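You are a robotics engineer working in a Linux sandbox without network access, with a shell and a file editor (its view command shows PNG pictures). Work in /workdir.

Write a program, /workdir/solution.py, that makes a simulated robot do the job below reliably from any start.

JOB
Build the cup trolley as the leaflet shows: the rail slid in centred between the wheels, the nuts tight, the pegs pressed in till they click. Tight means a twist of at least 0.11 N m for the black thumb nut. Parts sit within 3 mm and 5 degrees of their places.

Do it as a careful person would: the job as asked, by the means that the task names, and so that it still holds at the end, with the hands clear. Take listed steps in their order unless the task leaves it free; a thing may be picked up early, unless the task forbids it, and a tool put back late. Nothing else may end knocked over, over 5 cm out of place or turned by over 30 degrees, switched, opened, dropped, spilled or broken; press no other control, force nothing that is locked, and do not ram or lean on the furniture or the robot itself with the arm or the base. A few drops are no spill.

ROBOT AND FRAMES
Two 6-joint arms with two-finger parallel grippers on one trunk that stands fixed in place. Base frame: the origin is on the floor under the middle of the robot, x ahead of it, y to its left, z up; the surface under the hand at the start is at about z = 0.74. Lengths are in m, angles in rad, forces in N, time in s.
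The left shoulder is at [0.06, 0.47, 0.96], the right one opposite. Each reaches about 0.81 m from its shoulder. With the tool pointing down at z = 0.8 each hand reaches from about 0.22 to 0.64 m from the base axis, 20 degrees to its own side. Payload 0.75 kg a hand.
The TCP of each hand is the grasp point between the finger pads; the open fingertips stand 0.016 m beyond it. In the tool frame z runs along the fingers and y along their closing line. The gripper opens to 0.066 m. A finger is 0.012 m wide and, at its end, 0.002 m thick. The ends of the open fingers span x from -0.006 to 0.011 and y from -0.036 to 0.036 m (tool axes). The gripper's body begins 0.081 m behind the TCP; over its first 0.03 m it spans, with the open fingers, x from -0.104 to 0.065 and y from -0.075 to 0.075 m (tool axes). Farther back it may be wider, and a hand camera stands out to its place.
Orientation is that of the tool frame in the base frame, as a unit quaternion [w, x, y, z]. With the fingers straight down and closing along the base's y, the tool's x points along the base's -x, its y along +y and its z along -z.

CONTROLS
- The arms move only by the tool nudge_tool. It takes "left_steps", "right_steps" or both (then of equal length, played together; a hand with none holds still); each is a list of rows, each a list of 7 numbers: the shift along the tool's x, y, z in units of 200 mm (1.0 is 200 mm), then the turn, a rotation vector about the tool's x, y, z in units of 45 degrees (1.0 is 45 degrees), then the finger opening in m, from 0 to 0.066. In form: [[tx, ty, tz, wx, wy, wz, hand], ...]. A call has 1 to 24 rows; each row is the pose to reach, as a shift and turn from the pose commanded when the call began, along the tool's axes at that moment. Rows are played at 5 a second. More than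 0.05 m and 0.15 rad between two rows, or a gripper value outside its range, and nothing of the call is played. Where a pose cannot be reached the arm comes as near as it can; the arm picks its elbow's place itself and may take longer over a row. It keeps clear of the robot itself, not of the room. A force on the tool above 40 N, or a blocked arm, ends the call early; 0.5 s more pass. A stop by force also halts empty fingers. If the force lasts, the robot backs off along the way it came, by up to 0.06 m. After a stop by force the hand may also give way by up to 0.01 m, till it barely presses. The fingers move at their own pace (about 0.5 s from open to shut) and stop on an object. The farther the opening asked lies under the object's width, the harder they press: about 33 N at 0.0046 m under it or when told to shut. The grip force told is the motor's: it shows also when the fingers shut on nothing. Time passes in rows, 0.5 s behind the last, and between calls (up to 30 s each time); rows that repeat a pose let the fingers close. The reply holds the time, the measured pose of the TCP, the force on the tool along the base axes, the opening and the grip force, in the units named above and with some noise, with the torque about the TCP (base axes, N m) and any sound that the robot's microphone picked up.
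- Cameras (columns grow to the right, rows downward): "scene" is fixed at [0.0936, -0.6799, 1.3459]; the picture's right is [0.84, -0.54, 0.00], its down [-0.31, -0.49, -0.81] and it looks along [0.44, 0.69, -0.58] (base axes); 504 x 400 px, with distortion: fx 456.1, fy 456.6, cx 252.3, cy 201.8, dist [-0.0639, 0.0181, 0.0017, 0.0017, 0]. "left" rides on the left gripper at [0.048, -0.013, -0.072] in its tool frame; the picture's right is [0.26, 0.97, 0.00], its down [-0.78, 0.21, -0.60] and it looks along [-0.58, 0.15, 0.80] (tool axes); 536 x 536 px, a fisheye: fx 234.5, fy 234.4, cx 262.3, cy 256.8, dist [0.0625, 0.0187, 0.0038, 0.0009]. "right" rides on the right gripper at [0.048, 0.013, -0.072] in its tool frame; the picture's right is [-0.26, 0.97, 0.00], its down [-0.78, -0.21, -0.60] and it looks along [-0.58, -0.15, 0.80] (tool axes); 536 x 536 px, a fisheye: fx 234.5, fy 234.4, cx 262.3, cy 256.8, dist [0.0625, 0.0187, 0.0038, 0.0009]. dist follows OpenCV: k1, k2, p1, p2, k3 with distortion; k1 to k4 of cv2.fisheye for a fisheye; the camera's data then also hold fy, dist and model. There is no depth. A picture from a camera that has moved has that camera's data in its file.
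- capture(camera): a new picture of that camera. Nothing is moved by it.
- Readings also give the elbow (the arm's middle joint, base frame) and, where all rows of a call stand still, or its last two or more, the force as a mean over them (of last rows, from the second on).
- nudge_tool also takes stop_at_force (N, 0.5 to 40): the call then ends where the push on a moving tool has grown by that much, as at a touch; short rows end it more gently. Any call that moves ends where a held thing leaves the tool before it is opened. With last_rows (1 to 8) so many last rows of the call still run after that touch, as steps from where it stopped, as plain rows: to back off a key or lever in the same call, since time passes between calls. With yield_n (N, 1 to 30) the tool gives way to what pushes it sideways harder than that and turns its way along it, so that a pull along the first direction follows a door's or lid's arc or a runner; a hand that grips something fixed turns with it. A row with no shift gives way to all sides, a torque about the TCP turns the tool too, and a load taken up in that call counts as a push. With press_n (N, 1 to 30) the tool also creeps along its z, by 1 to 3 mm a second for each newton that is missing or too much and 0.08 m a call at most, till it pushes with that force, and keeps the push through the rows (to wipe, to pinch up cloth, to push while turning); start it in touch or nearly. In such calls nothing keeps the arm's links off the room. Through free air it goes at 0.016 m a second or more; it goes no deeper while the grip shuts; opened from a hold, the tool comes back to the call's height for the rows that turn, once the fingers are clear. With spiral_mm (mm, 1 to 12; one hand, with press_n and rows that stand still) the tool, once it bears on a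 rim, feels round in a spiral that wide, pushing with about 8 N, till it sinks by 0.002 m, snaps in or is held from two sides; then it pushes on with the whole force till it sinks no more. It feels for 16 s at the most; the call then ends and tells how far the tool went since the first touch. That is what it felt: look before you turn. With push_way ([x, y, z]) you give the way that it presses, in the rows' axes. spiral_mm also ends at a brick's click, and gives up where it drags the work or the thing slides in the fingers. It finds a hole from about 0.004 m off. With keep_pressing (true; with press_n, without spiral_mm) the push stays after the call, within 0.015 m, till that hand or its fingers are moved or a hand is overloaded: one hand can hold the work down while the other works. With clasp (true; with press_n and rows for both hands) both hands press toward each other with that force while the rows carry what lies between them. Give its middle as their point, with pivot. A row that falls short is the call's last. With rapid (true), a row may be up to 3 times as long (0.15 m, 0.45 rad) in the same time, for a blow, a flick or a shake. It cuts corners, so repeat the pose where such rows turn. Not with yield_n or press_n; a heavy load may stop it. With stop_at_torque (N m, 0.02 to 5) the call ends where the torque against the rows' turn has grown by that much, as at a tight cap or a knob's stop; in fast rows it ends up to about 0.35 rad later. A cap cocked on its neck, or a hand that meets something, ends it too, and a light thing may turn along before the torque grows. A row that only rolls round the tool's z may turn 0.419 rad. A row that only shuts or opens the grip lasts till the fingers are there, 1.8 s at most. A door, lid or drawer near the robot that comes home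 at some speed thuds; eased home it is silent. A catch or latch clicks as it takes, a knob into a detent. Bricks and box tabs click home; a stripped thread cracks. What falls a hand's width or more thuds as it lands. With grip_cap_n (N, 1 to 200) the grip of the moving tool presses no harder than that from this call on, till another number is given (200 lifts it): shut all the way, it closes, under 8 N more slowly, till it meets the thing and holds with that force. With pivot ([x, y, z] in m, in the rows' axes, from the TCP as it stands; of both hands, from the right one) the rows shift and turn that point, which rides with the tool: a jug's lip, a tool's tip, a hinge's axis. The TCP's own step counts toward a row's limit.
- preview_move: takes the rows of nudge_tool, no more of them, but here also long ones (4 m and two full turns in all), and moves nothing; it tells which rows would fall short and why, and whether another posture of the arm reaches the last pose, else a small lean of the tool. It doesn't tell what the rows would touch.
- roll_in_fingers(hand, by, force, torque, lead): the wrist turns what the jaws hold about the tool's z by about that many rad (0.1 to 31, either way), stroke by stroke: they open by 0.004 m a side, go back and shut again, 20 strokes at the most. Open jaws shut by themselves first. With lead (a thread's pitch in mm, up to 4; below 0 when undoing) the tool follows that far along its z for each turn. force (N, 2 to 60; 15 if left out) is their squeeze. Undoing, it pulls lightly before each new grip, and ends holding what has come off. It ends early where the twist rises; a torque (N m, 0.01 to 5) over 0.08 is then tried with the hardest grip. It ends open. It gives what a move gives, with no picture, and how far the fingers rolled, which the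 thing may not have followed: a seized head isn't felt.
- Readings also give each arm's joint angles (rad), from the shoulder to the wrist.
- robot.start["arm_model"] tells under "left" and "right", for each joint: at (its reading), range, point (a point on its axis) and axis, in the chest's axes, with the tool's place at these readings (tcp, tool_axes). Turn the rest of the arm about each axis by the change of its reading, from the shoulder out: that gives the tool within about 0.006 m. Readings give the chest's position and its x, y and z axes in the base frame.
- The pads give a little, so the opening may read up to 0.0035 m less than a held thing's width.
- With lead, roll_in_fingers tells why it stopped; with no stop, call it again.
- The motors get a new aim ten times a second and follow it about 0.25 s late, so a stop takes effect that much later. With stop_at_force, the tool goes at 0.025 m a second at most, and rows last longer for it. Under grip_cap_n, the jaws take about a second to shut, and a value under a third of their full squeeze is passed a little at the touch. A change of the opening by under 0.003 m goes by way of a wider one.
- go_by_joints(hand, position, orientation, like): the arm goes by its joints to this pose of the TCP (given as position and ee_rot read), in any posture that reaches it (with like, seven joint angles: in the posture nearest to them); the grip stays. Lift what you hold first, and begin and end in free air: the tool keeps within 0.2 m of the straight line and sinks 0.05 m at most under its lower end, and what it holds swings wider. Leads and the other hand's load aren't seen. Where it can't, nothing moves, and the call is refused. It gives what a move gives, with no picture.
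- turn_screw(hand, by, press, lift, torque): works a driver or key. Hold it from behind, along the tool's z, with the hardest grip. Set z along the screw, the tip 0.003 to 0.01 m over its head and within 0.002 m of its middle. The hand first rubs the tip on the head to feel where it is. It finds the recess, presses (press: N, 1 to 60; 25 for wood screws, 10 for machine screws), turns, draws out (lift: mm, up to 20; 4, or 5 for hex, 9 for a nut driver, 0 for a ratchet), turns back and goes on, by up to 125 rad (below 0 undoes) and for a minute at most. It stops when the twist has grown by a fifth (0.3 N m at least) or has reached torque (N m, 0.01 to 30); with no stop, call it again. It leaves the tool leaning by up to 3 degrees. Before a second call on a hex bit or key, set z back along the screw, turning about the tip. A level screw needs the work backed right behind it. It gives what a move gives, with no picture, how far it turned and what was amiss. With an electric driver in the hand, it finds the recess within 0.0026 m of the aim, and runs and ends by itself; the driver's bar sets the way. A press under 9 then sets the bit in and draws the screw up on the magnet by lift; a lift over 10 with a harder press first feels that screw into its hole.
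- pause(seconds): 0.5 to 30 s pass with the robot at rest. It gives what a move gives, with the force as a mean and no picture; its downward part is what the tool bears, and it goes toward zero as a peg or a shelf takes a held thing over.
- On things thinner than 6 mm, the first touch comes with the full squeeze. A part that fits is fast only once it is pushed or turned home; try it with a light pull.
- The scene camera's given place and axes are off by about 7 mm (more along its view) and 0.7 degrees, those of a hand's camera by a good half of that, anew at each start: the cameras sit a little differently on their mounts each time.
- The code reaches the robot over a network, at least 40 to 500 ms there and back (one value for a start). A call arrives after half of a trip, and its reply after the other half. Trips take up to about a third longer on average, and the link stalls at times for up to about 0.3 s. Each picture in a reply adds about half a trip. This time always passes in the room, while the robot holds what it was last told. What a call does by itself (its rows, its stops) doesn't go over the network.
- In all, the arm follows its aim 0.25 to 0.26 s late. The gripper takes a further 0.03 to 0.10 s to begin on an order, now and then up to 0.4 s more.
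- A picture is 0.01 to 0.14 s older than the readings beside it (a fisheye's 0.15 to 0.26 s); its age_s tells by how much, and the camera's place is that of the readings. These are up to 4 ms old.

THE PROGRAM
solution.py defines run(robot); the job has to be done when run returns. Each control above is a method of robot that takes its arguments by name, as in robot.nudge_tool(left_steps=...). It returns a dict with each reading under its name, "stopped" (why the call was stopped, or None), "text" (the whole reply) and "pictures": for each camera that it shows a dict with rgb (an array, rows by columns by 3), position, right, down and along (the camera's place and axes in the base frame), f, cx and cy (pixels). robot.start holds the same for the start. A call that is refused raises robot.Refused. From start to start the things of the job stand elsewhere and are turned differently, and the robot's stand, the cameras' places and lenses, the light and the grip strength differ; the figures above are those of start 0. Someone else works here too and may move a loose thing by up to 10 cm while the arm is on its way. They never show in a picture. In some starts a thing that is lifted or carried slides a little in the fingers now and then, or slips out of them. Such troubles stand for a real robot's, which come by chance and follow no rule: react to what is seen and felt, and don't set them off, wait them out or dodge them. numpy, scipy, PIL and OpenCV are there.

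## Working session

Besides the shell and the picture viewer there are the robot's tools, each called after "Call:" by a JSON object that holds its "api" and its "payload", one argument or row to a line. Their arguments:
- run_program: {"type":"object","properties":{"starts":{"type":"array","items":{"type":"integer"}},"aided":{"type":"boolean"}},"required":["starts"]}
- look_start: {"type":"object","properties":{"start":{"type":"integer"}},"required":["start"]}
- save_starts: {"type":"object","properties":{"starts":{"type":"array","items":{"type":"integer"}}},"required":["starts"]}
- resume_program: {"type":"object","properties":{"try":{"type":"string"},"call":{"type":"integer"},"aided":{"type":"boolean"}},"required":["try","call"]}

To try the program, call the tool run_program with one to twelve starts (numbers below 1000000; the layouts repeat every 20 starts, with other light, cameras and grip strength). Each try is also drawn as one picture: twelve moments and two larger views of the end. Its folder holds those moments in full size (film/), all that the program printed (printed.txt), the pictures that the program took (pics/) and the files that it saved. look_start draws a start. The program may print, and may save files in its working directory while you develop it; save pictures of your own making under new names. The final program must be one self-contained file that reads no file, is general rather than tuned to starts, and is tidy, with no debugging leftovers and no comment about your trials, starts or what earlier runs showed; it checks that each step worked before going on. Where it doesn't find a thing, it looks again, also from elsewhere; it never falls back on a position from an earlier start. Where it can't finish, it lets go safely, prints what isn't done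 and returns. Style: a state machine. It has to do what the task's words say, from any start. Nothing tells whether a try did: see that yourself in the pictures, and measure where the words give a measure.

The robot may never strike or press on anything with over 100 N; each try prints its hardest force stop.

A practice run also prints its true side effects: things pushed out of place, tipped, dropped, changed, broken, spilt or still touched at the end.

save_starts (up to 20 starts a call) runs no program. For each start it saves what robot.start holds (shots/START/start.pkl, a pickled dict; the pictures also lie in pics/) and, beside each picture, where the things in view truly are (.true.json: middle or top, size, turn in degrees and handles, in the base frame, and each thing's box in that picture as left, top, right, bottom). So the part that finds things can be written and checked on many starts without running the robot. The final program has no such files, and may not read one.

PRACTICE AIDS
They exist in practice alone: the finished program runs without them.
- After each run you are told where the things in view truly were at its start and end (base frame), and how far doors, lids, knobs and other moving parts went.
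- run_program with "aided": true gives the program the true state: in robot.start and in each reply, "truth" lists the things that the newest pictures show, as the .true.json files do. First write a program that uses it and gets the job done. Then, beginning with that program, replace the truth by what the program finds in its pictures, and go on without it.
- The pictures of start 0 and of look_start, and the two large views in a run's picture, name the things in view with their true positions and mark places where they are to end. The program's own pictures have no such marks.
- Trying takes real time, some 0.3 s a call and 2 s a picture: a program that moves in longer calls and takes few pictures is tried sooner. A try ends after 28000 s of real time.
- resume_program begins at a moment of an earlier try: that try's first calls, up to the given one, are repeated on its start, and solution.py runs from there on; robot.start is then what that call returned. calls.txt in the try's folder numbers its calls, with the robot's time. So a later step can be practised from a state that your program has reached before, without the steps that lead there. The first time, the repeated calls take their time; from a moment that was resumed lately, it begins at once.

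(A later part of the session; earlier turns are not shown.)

View /workdir/v/a.png

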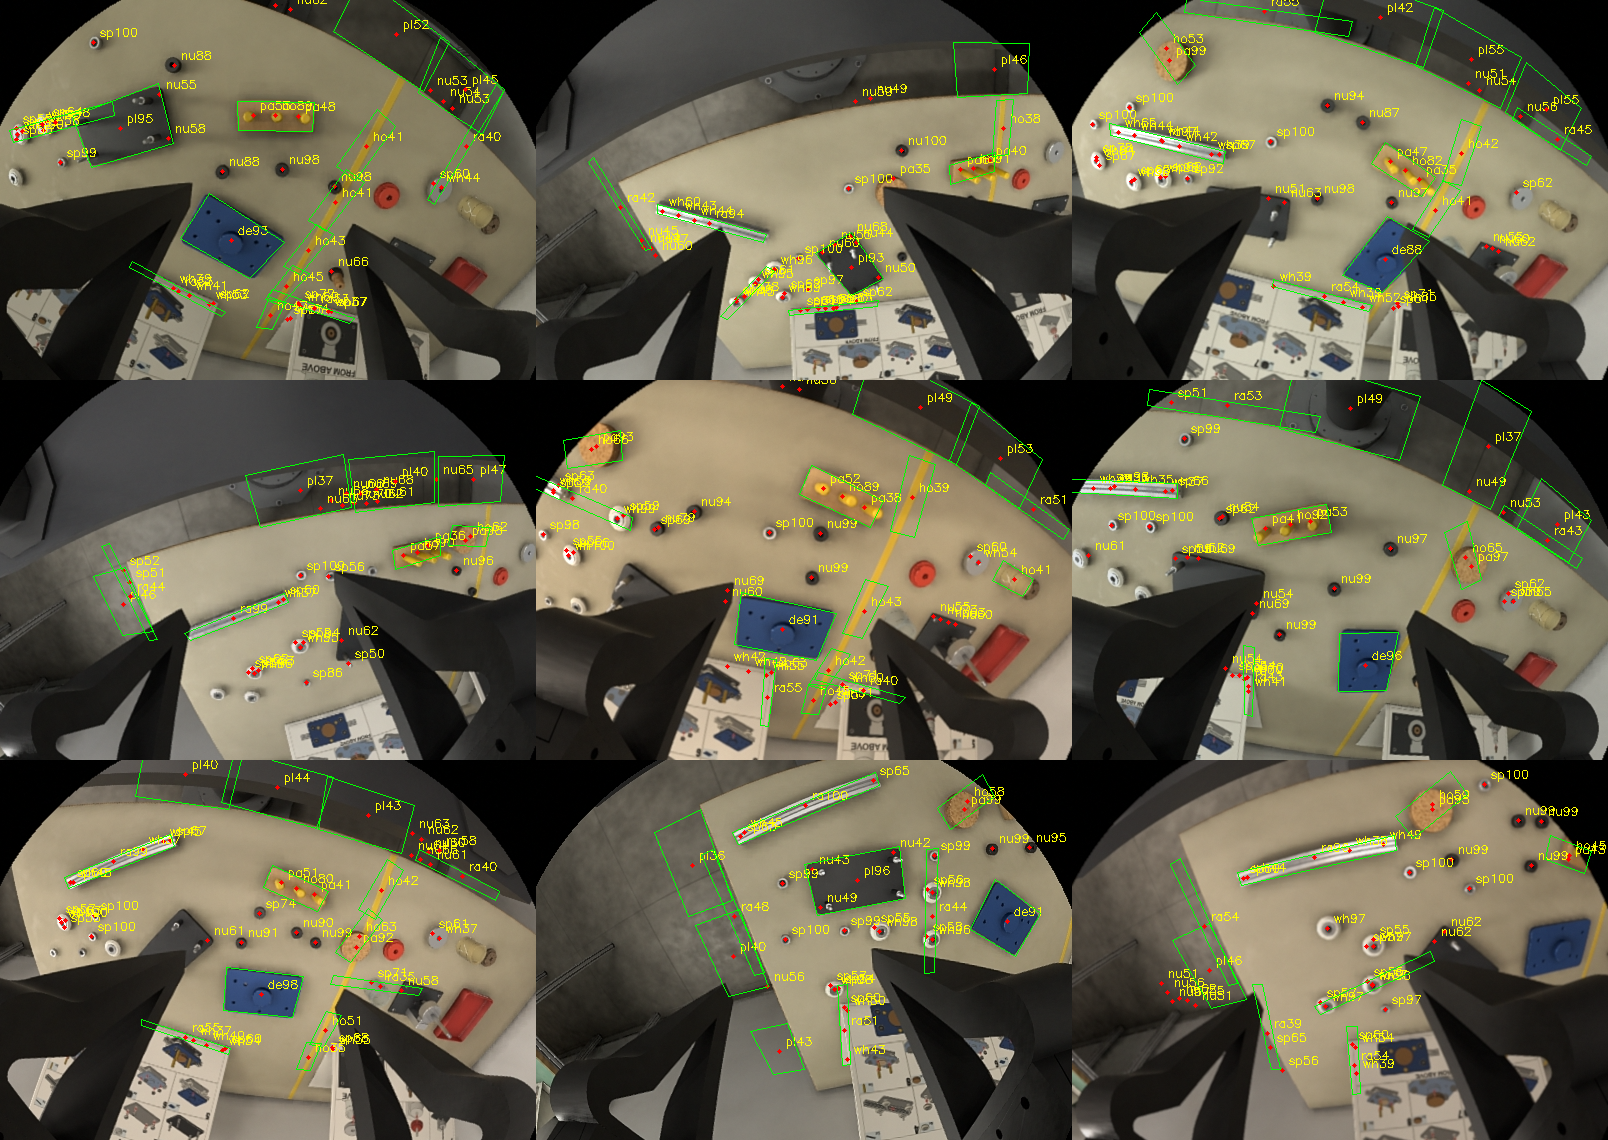

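```bash
cd /workdir && ls && cat lib.py && cat solution.py
```

```text
__pycache__
det.py
lib.py
pics
runs
shots
solution.py
start0
tools
v
vis.py
import numpy as np, pickle, time, cv2
from scipy.spatial.transform import Rotation as Rot
def quat(R):
    x,y,z,w=Rot.from_matrix(R).as_quat(); return [w,x,y,z]
def mat(q):
    return Rot.from_quat([q[1],q[2],q[3],q[0]]).as_matrix()
def Ry(a): c,s=np.cos(a),np.sin(a); return np.array([[c,0,s],[0,1,0],[-s,0,c]])
def Rz(a): c,s=np.cos(a),np.sin(a); return np.array([[c,-s,0],[s,c,0],[0,0,1]])
def Rx(a): c,s=np.cos(a),np.sin(a); return np.array([[1,0,0],[0,c,-s],[0,s,c]])
def rv(R): return Rot.from_matrix(R).as_rotvec()
def ex(v): return Rot.from_rotvec(v).as_matrix()
DOWN=np.diag([-1.,1,-1])
SIDE={'left':1,'right':-1}
U=np.array([0.05955,0,0.3]); L1=np.linalg.norm(U); A1=np.arctan2(U[0],U[2]); L2=0.3; L3=0.1998
def base(h): return np.array([0.06,0.47*SIDE[h],0.96])
def fk(h,t):
    Z=Rz(t[0]); F=Z@Ry(t[1]+t[2]); R=F@Rz(t[3])@Ry(t[4])@Rz(t[5])
    return base(h)+Z@Ry(t[1])@U+F[:,2]*L2+R[:,2]*L3,R
def ik(h,p,R):
    w=np.asarray(p)-R[:,2]*L3-base(h); psi=np.arctan2(w[1],w[0]); d=np.linalg.norm(w)
    c=(d*d-L1*L1-L2*L2)/(2*L1*L2)
    if abs(c)>1: return None
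    e=np.arccos(c); a=np.arctan2(np.hypot(w[0],w[1]),w[2])-np.arctan2(L2*np.sin(e),L1+L2*np.cos(e))
    t1=a-A1; t2=e+A1
    M=(Rz(psi)@Ry(t1+t2)).T@R
    return np.array([psi,t1,t2,np.arctan2(M[1,2],M[0,2]),np.arccos(np.clip(M[2,2],-1,1)),np.arctan2(M[2,1],-M[2,0])])
def jread(h,r):
    q=np.array(r[h+'_joint angles']); s=-SIDE[h]
    return np.array([s*q[0],q[1],q[3],s*q[4],q[5],s*q[6]])
def ori(yaw=0,pitch=0):
    return Rz(np.radians(yaw))@Ry(-np.radians(pitch))@DOWN
def row(p0,R0,p,R,g):
    return [float(v) for v in np.r_[R0.T@(np.asarray(p)-p0)/0.2, rv(R0.T@R)/(np.pi/4), g]]
class Dev:
    def __init__(s,robot):
        s.robot=robot; s.r=robot.start; s.log=[]
        s.cmd={h:(np.array(s.r[h+'_position']),mat(s.r[h+'_ee_rot'])) for h in SIDE}; s.g={h:0.066 for h in SIDE}
    def rec(s,kind,r,**k):
        s.r=r if 'clock' in r else s.r
        s.log.append(dict(kind=kind,r={a:b for a,b in r.items() if a!='pictures'},cmd=dict(s.cmd),**k))
    def joints(s,h,p,R):
        r=s.robot.go_by_joints(hand=h,position=[float(v) for v in p],orientation=quat(R)); s.cmd[h]=(np.array(p,float),R); s.rec('joints',r); return r
    def play(s,paths,**kw):
        n=max(len(v) for v in paths.values()); r=None
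        for k in range(0,n,24):
            a={}
            for h,P in paths.items():
                P=(P+[P[-1]]*n)[k:min(n,k+24)]
                a[h+'_steps']=[row(*s.cmd[h],p,R,s.g[h]) for p,R in P]; s.cmd[h]=(np.array(P[-1][0],float),P[-1][1])
            r=s.robot.nudge_tool(**a,**kw); s.rec('nudge',r,n=n,kw=kw)
            if r['stopped']: print('STOP',r['stopped']); break
        return r
    def line(s,h,p,R=None,step=0.03,hold=0):
        p0,R0=s.cmd[h]; R=R0 if R is None else R; p=np.array(p,float); w=rv(R0.T@R)
        n=int(max(1,np.ceil(np.linalg.norm(p-p0)/step),np.ceil(np.linalg.norm(w)/0.13)))
        return [(p0+(p-p0)*k/n,R0@ex(w*k/n)) for k in range(1,n+1)]+[(p,R)]*hold
    def go(s,h,p,R=None,step=0.03,hold=0,**kw): return s.play({h:s.line(h,p,R,step,hold)},**kw)
    def grip(s,h,g,**kw):
        s.g[h]=g; return s.play({h:[s.cmd[h]]*2},**kw)
    def cap(s,c,tag=''):
        r=s.robot.capture(camera=c); s.log.append(dict(kind='cap',cam=c,tag=tag,pic=r['pictures'][c],last=s.r if s.r is not s.robot.start else None,truth=r.get('truth'),cmd=dict(s.cmd))); return r['pictures'][c]
    def pose(s,h): return np.array(s.r[h+'_position']),mat(s.r[h+'_ee_rot'])
    def servo(s,h,p,R,n=2,step=0.03):
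        s.go(h,p,R,step,hold=1)
        for i in range(n):
            a,A=s.pose(h); c,C=s.cmd[h]
            s.go(h,c+np.array(p)-a,R@A.T@C,0.01,hold=1)
    def save(s): pickle.dump(s.log,open('log.pkl','wb'))
import sys; sys.path.insert(0,'/workdir')
from lib import *
def aim(h,p,pitch,dyaw=0,twist=0):
    b=base(h); yaw=np.degrees(np.arctan2(p[1]-b[1],p[0]-b[0]))+dyaw
    return np.array(p),ori(yaw,pitch)@Rz(np.radians(twist))
def run(robot):
    d=Dev(robot); rng=np.random.default_rng(int(1e4*robot.start['left_position'][2]))
    for h in SIDE: d.joints(h,d.pose(h)[0],DOWN)
    park={h:aim(h,[0.30,0.40*SIDE[h],0.98],0) for h in SIDE}
    d.play({h:d.line(h,*park[h]) for h in SIDE}); d.cap('scene','scene')
    for h in ('right','left'):
        s=SIDE[h]
        def look(p,R,tag):
            t=ik(h,p,R)
            if t is None or t[2]<0.5: return False
            d.go(h,p,R,0.04,hold=2); d.cap(h,tag); return True
        look(*aim(h,[0.42,0.30*s,0.98],20),'survey')
        look(*aim(h,[0.56,0.26*s,0.98],25),'survey')
        look(*aim(h,[0.36,0.08*s,0.98],20),'survey')
        look(*aim(h,[0.50,0.06*s,0.96],35),'survey')
        n=0
        while n<8:
            p=[rng.uniform(0.30,0.54),s*rng.uniform(-0.05,0.3),rng.uniform(0.885,0.92)]
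            n+=look(*aim(h,p,rng.uniform(0,35),rng.uniform(-25,25),rng.uniform(-60,60)),'cal')
        p,R=aim(h,[0.44,0.14*s,0.89],10); look(p,R,'play'); t=ik(h,p,R)
        for a in ([1,0,0,1,0,1],[-1,0,0,-1,0,-1],[0,-2,1,0,1,0],[0,0,-1,0,-1,0]):
            d.play({h:[fk(h,t+np.array(a)*0.03*k) for k in (0.5,1,1,1)]}); d.cap(h,'play')
        if robot.start['left_position'][2]<1.02:
            look(*aim(h,[0.36,0.25*s,0.89],0),'f')
            for g in (0.04,0.02,0.0): d.grip(h,g); d.grip(h,g); d.cap(h,'f')
            d.g[h]=0.066
        d.go(h,*park[h])
    d.save()
```

```bash
cd /workdir && cat vis.py && cat det.py
```

```text
import cv2
import numpy as np
from scipy.spatial.transform import Rotation

MM = 1e-3
DEG = np.pi / 180
UP = np.array([0.0, 0.0, 1.0])


def spin(v):
    return cv2.Rodrigues(np.asarray(v, float))[0]


def turn_of(R):
    return Rotation.from_matrix(R).as_rotvec()


def rot_z(a):
    return spin([0, 0, a])


def rot_y(a):
    return spin([0, a, 0])


def frame(p=(0, 0, 0), R=None):
    T = np.eye(4)
    T[:3, 3] = p
    if R is not None:
        T[:3, :3] = R
    return T


def inv(T):
    return frame(-T[:3, :3].T @ T[:3, 3], T[:3, :3].T)


def apply(T, P):
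    return np.asarray(P) @ T[:3, :3].T + T[:3, 3]


def unit(v):
    return v / np.maximum(np.linalg.norm(v, axis=-1, keepdims=True), 1e-12)


class Round:
    """A turned body: (radius, height) pairs from the bottom up, in mm."""

    def __init__(self, profile, at=(0, 0), rims=(), seen=True):
        self.profile = np.array(profile, float) * MM
        self.at = np.array([at[0], at[1], 0.0]) * MM
        self.rims = np.array(rims, float).reshape(-1, 2) * MM
        self.seen = seen

    def ring(self, r, z, step):
        a = np.linspace(0, 2 * np.pi, max(12, int(2 * np.pi * r / step)), endpoint=False)
        out = np.c_[np.cos(a), np.sin(a), 0 * a]
        return self.at + r * out + z * UP, np.cross(UP, out), out

    def edges(self, eye, step):
        found = [self.ring(r, z, step)[:2] for r, z in self.rims]
        if not len(self.profile) or not self.seen:
            return found
        chain = np.r_[[[0, self.profile[0, 1]]], self.profile, [[0, self.profile[-1, 1]]]]
        way = unit(np.diff(chain, axis=0))
        for k, (r, z) in enumerate(self.profile):
            P, T, out = self.ring(r, z, step)
            front = [np.sum((w[1] * out - w[0] * UP) * (eye - P), 1) > 0 for w in way[k:k + 2]]
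            keep = front[0] != front[1]
            found.append((P[keep], T[keep]))
        e = eye - self.at
        for (r0, z0), (r1, z1) in zip(self.profile, self.profile[1:]):
            c = (r0 + (r1 - r0) * (e[2] - z0) / max(z1 - z0, 1e-9)) / max(np.hypot(e[0], e[1]), 1e-9)
            n = int(np.hypot(r1 - r0, z1 - z0) / step)
            if abs(c) < 1 and n:
                for a in np.arctan2(e[1], e[0]) + np.array([1, -1]) * np.arccos(c):
                    out = np.array([np.cos(a), np.sin(a), 0])
                    p, q = self.at + r0 * out + z0 * UP, self.at + r1 * out + z1 * UP
                    found.append(segment(p, q, n))
        return found

    def hides(self, P, D):
        hit = np.zeros(len(P), bool)
        Q = (P - self.at)[:, :2]
        nearest = -np.sum(Q * D[:, :2], 1) / np.maximum(np.sum(D[:, :2] ** 2, 1), 1e-12)
        for (r0, z0), (r1, z1) in zip(self.profile, self.profile[1:]):
            if z1 - z0 < 2 * SKIN:
                continue
            t0, t1 = between(P[:, 2], D[:, 2], z0 + SKIN, z1 - SKIN)
            t0, t1 = np.maximum(t0, 0), np.minimum(t1, 1)
            for t in (t0, t1, np.clip(nearest, t0, np.maximum(t0, t1))):
                r = r0 + (r1 - r0) * (P[:, 2] + t * D[:, 2] - z0) / (z1 - z0)
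                hit |= (t0 < t1) & (np.linalg.norm(Q + t[:, None] * D[:, :2], axis=1) < r - SKIN)
        return hit


class Slab:
    """A plate with rounded corners, in mm."""

    def __init__(self, length, width, corner, bottom, top, seen=True):
        self.half = np.array([length, width]) * MM / 2
        self.corner, self.z = corner * MM, (bottom * MM, top * MM)
        self.seen = seen

    def edges(self, eye, step):
        if not self.seen:
            return []
        inner = self.half - self.corner
        P, out = [], []
        for k, (sx, sy) in enumerate(((1, 1), (-1, 1), (-1, -1), (1, -1))):
            n = int(self.corner * np.pi / 2 / step)
            a = (k + (np.arange(n) + 0.5) / max(n, 1)) * np.pi / 2
            arc = np.c_[np.cos(a), np.sin(a)]
            side = np.array([-np.sin(k * np.pi / 2), np.cos(k * np.pi / 2)])
            p, q = inner * (sx, sy), inner * ((-sx, sy) if k % 2 == 0 else (sx, -sy))
            line = segment(p, q, int(np.linalg.norm(q - p) / step))[0]
            P += [p + self.corner * arc, line + self.corner * side]
            out += [arc, np.tile(side, (len(line), 1))]
        P, out = np.vstack(P), np.vstack(out)
        front = np.sum(out * (eye[:2] - P), 1) > 0
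        T = np.c_[-out[:, 1], out[:, 0], 0 * front]
        found = []
        for z, face in ((self.z[0], eye[2] < self.z[0]), (self.z[1], eye[2] > self.z[1])):
            keep = front != face
            found.append((np.c_[P[keep], np.full(keep.sum(), z)], T[keep]))
        return found

    def hides(self, P, D):
        hit = np.zeros(len(P), bool)
        for cut in ((self.corner * 0.6, 0), (0, self.corner * 0.6)):
            high = np.r_[self.half - cut, self.z[1]] - SKIN
            low = np.r_[cut - self.half, self.z[0]] + SKIN
            t0, t1 = between(P, D, low, high)
            hit |= np.maximum(t0.max(1), 0) < np.minimum(t1.min(1), 1)
        return hit


SKIN = 0.2 * MM


def segment(p, q, n):
    s = (np.arange(n)[:, None] + 0.5) / max(n, 1)
    return p + s * (q - p), np.tile(unit(q - p), (n, 1))


def between(p, d, low, high):
    d = np.where(np.abs(d) < 1e-9, 1e-9, d)
    a, b = (low - p) / d, (high - p) / d
    return np.minimum(a, b), np.maximum(a, b)


def hidden(shape, P, eye):
    return np.any([body.hides(P, eye - P) for body in shape], axis=0)


def contour(shape, eye, step):
    """The edges of a shape that an eye sees, as points and tangents in the shape's frame."""
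    found = [e for body in shape for e in body.edges(eye, step)]
    P, T = (np.vstack([e[k] for e in found]) for k in (0, 1))
    keep = ~hidden(shape, P, eye)
    return P[keep], T[keep]


class View:
    """A picture with its lens and its pose."""

    def __init__(self, picture):
        self.rgb = np.asarray(picture["rgb"])[..., :3].astype(np.float32)
        self.fisheye = picture.get("model") == "fisheye"
        self.focal = np.array([picture["f"], picture.get("fy", picture["f"])])
        self.centre = np.array([picture["cx"], picture["cy"]])
        self.dist = np.array(picture.get("dist", np.zeros(5)), float)
        axes = np.array([picture["right"], picture["down"], picture["along"]]).T
        self.told = frame(picture["position"], Rotation.from_matrix(axes).as_matrix())
        self.pose = self.told.copy()
        smooth = cv2.GaussianBlur(self.rgb, (0, 0), 0.6)
        self.slope = [cv2.Scharr(smooth, cv2.CV_32F, *d) / 32 for d in ((1, 0), (0, 1))]
        self.clear = np.ones(self.rgb.shape[:2], np.uint8)

    def lens(self, C):
        """Pixels of points given in the camera's frame."""
        k = self.dist
        if self.fisheye:
            r = np.maximum(np.hypot(C[..., 0], C[..., 1]), 1e-12)
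            a = np.arctan2(r, C[..., 2])
            b = np.minimum(a * a, 2.5)
            xy = C[..., :2] * (a * (1 + b * (k[0] + b * (k[1] + b * (k[2] + b * k[3])))) / r)[..., None]
        else:
            x, y = np.moveaxis(C[..., :2] / np.maximum(C[..., 2:], 1e-3), -1, 0)
            b = np.minimum(x * x + y * y, 1.5)
            g = 1 + b * (k[0] + b * (k[1] + b * k[4]))
            xy = np.stack([x * g + 2 * k[2] * x * y + k[3] * (b + 2 * x * x),
                           y * g + 2 * k[3] * x * y + k[2] * (b + 2 * y * y)], -1)
        return xy * self.focal + self.centre

    def pixels(self, P):
        return self.lens(apply(inv(self.pose), P))

    def rays(self, px):
        """Unit directions of pixels in the camera's frame."""
        aim = (np.asarray(px, float) - self.centre) / self.focal
        xy = aim.copy()
        for _ in range(12):
            a = np.maximum(np.linalg.norm(xy, axis=-1, keepdims=True), 1e-9)
            C = np.concatenate([xy * np.sin(a) / a, np.cos(a)] if self.fisheye else [xy, a * 0 + 1], -1)
            xy = xy + 0.7 * (aim - (self.lens(C) - self.centre) / self.focal)
        return unit(C)

    def on_level(self, px, z):
        D = self.rays(px) @ self.pose[:3, :3].T
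        return self.pose[:3, 3] + D * ((z - self.pose[2, 3]) / np.minimum(D[..., 2:], -1e-3))

    def sample(self, image, px):
        flat = np.asarray(px, np.float32).reshape(-1, 2)
        flat = np.r_[flat, np.zeros((-len(flat) % 1000 or (0 if len(flat) else 1000), 2), np.float32)]
        out = cv2.remap(image, flat.reshape(-1, 1000, 2), None, cv2.INTER_LINEAR)
        shape = np.shape(px)[:-1]
        return out.reshape((-1,) + image.shape[2:])[:int(np.prod(shape))].reshape(shape + image.shape[2:])

    def contrast(self, px, normal):
        """How fast the colour changes across an edge."""
        g = self.sample(self.slope[0], px) * normal[..., :1] + self.sample(self.slope[1], px) * normal[..., 1:]
        return np.sqrt(np.mean(g * g, -1))

    def outline(self, shape, pose, gap=2.0):
        """A shape's visible edge points (own frame), their pixels and their normals there."""
        seen = inv(self.pose) @ pose
        step = gap * np.linalg.norm(seen[:3, 3]) / self.focal[0]
        P, T = contour(shape, inv(seen)[:3, 3], step)
        px = self.lens(apply(seen, P))
        along = unit(self.lens(apply(seen, P + 1e-4 * T)) - px)
        keep = self.sample(self.clear, px) > 0
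        return P[keep], px[keep], np.c_[-along[:, 1], along[:, 0]][keep]

    def edge_offsets(self, px, normal, reach):
        """How far along its normal each point finds an edge, and how strong that is."""
        s = np.arange(-reach - 0.5, reach + 0.51, 0.5)
        c = self.contrast(px[:, None] + s[:, None] * normal[:, None], normal[:, None])
        peak = (c[:, 1:-1] >= c[:, :-2]) & (c[:, 1:-1] >= c[:, 2:])
        k = 1 + np.argmax(peak * c[:, 1:-1] * np.exp(-(s[1:-1] / reach) ** 2), 1)
        a, b, d = (c[np.arange(len(c)), k + i] for i in (-1, 0, 1))
        return s[k] + 0.25 * (a - d) / np.minimum(a - 2 * b + d, -1e-6), b * peak.any(1)
from vis import *

TABLE = 0.74
CELL = 2 * MM


def ramp(x, a, b):
    return np.clip((x - a) / (b - a), 0, 1)


def colours(view):
    """Per pixel: lightness, warmth and yellowness, each measured from the bare table's."""
    L = np.log(cv2.GaussianBlur(view.rgb, (0, 0), 0.7) + 12)
    F = np.dstack([L[..., 1], L[..., 0] - L[..., 2], L[..., 1] - (L[..., 0] + L[..., 2]) / 2])
    small, clear = F[2::4, 2::4], view.clear[2::4, 2::4] > 0
    like = clear & (np.abs(small[..., 1] - 0.26) < 0.12) & (small[..., 2] > 0.045) & (small[..., 0] > 4.4)
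    base = np.median(small[like], 0) if like.sum() > 50 else np.array([5.0, 0.25, 0.065])
    bare = (clear & np.all(np.abs(small - base) < (0.4, 0.05, 0.02), -1)).astype(np.float32)
    local = (cv2.GaussianBlur(small * bare[..., None], (0, 0), 9) + 0.01 * base) / (
        cv2.GaussianBlur(bare, (0, 0), 9)[..., None] + 0.01)
    return F - cv2.resize(local.astype(np.float32), F.shape[1::-1])


class Plan:
    """A view's colours laid out as maps of level planes over the table."""

    def __init__(self, view, low=(0.12, -0.66), high=(0.86, 0.56), cell=CELL):
        self.view, self.low, self.cell = view, np.array(low), cell
        self.xy = np.dstack(np.meshgrid(np.arange(low[0], high[0], cell), np.arange(low[1], high[1], cell), indexing="ij"))
        self.colours = colours(view)
        self.levels = {}

    def level(self, mm):
        if mm not in self.levels:
            C = apply(inv(self.view.pose), np.dstack([self.xy, np.full(self.xy.shape[:2], TABLE + mm * MM)]))
            px = self.view.lens(C)
            light, warm, yellow = np.moveaxis(self.view.sample(self.colours, px), -1, 0)
            height = self.view.pose[2, 3] - TABLE
            sharp = np.linalg.norm(C, axis=-1) ** 2 / height < 0.9
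            self.levels[mm] = dict(
                seen=((self.view.sample(self.view.clear, px) > 0) & sharp).astype(np.float32),
                table=ramp(np.abs(warm + 0.005), 0.085, 0.045) * ramp(light, -1.2, -0.8),
                tape=ramp(yellow, 0.04, 0.1),
                grey=ramp(warm, -0.04, -0.09) * ramp(warm, -0.55, -0.4),
                dark=ramp(light, -0.45, -0.8) * ramp(np.abs(warm + 0.1), 0.45, 0.3),
                dim=ramp(light, 0.1, -0.3),
                light=ramp(light, -0.15, 0.1),
                blue=ramp(warm, -0.35, -0.55),
                wood=ramp(warm, 0.1, 0.25) * ramp(yellow, 0.12, 0.07) * ramp(yellow, -0.1, -0.04),
                yellow=ramp(warm, 0.2, 0.35) * ramp(yellow, 0.06, 0.12))
        return self.levels[mm]

    def patch(self, size, yaw, inner, outer):
        """A kernel over what lies between two margins round a part's outline."""
        n = int((np.hypot(*size) / 2 + outer + 1) * MM / self.cell) + 1
        g = np.dstack(np.meshgrid(*[np.arange(-n, n + 1) * self.cell / MM] * 2, indexing="ij"))
        if yaw is None:
            d = np.linalg.norm(g, axis=-1) - size[0] / 2
        else:
            d = np.max(np.abs(g @ rot_z(yaw)[:2, :2]) - np.array(size) / 2, -1)
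        step = self.cell / MM
        k = (ramp(d, inner - step / 2, inner + step / 2) * ramp(d, outer + step / 2, outer - step / 2)).astype(np.float32)
        return k / k.sum()

    def match(self, size, yaw, tests):
        score = 1.0
        for values, seen, inner, outer in tests:
            k = self.patch(size, yaw, inner, outer)
            part = cv2.filter2D(seen, -1, k, borderType=cv2.BORDER_CONSTANT)
            mean = cv2.filter2D((values * seen).astype(np.float32), -1, k, borderType=cv2.BORDER_CONSTANT)
            score = score * mean / np.maximum(part, 0.7)
        return score

    def tests(self, kind):
        low, top = self.level(0), self.level(LOOKS[kind][1])
        seen = top["seen"]
        around = np.max([np.maximum(m["table"], m["tape"]) for m in (low, top)], 0), seen * low["seen"]
        if kind == "nut":
            return [(top["dark"], seen, -6, -2), (*around, 2.5, 7)]
        if kind == "spacer":
            return [(top["grey"] * (1 - 0.8 * top["dark"]), seen, -3, -1), (*around, 3, 7)]
        if kind == "wheel":
            return [(top["grey"], seen, -12, -4), (top["light"], seen, -6, -2), (*around, 3, 7)]
        if kind == "pad":
            return [(top["wood"], seen, -99, -2), (1 - top["wood"] * low["wood"], seen, 2, 8), (*around, 3, 8)]
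        if kind == "deck":
            return [(top["blue"], seen, -99, -2), (top["blue"], seen, -10, -2), (1 - top["blue"] * low["blue"], seen, 2, 8)]
        if kind == "plate":
            body = np.maximum(top["grey"] * (0.6 + 0.4 * top["dim"]), top["dark"])
            return [(body, seen, -99, -2), (body, seen, -8, -2), (*around, 3, 9)]
        if kind == "rail":
            return [(top["grey"] * (1 - 0.6 * top["dark"]), seen, -99, -2), (*around, 2, 9)]
        body = np.maximum(top["wood"], 0.9 * top["yellow"])
        return [(body, seen, -99, -2), (*around, 3, 9)]

    def find(self, kind, least=0.45):
        """Places where a kind of part shows, as (score, x, y, yaw), the best first."""
        size, _, turns = LOOKS[kind]
        tests = self.tests(kind)
        yaws = np.arange(turns) * np.pi / turns if turns else [None]
        scores = np.array([self.match(size, yaw, tests) for yaw in yaws])
        score, found = scores.max(0), []
        while score.max() > least and len(found) < 12:
            at = np.unravel_index(score.argmax(), score.shape)
            near = np.linalg.norm(self.xy - self.xy[at], axis=-1)
            w = np.maximum(score - 0.85 * score[at], 0) * (near < 6 * MM)
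            xy = np.tensordot(w, self.xy, 2) / w.sum()
            found.append((float(score[at]), xy[0], xy[1], yaws[scores[:, at[0], at[1]].argmax()] or 0.0))
            score[near < max(size) * MM * 0.9] = 0
        return found


LOOKS = {
    "nut": ((19.5, 19.5), 13, 0), "spacer": ((17, 17), 9, 0), "wheel": ((36, 36), 11, 0), "pad": ((56, 56), 16, 0),
    "deck": ((150, 102), 9, 24), "plate": ((150, 84), 9, 24), "rail": ((220, 20), 16, 60), "holder": ((100, 38), 13, 24),
}
```

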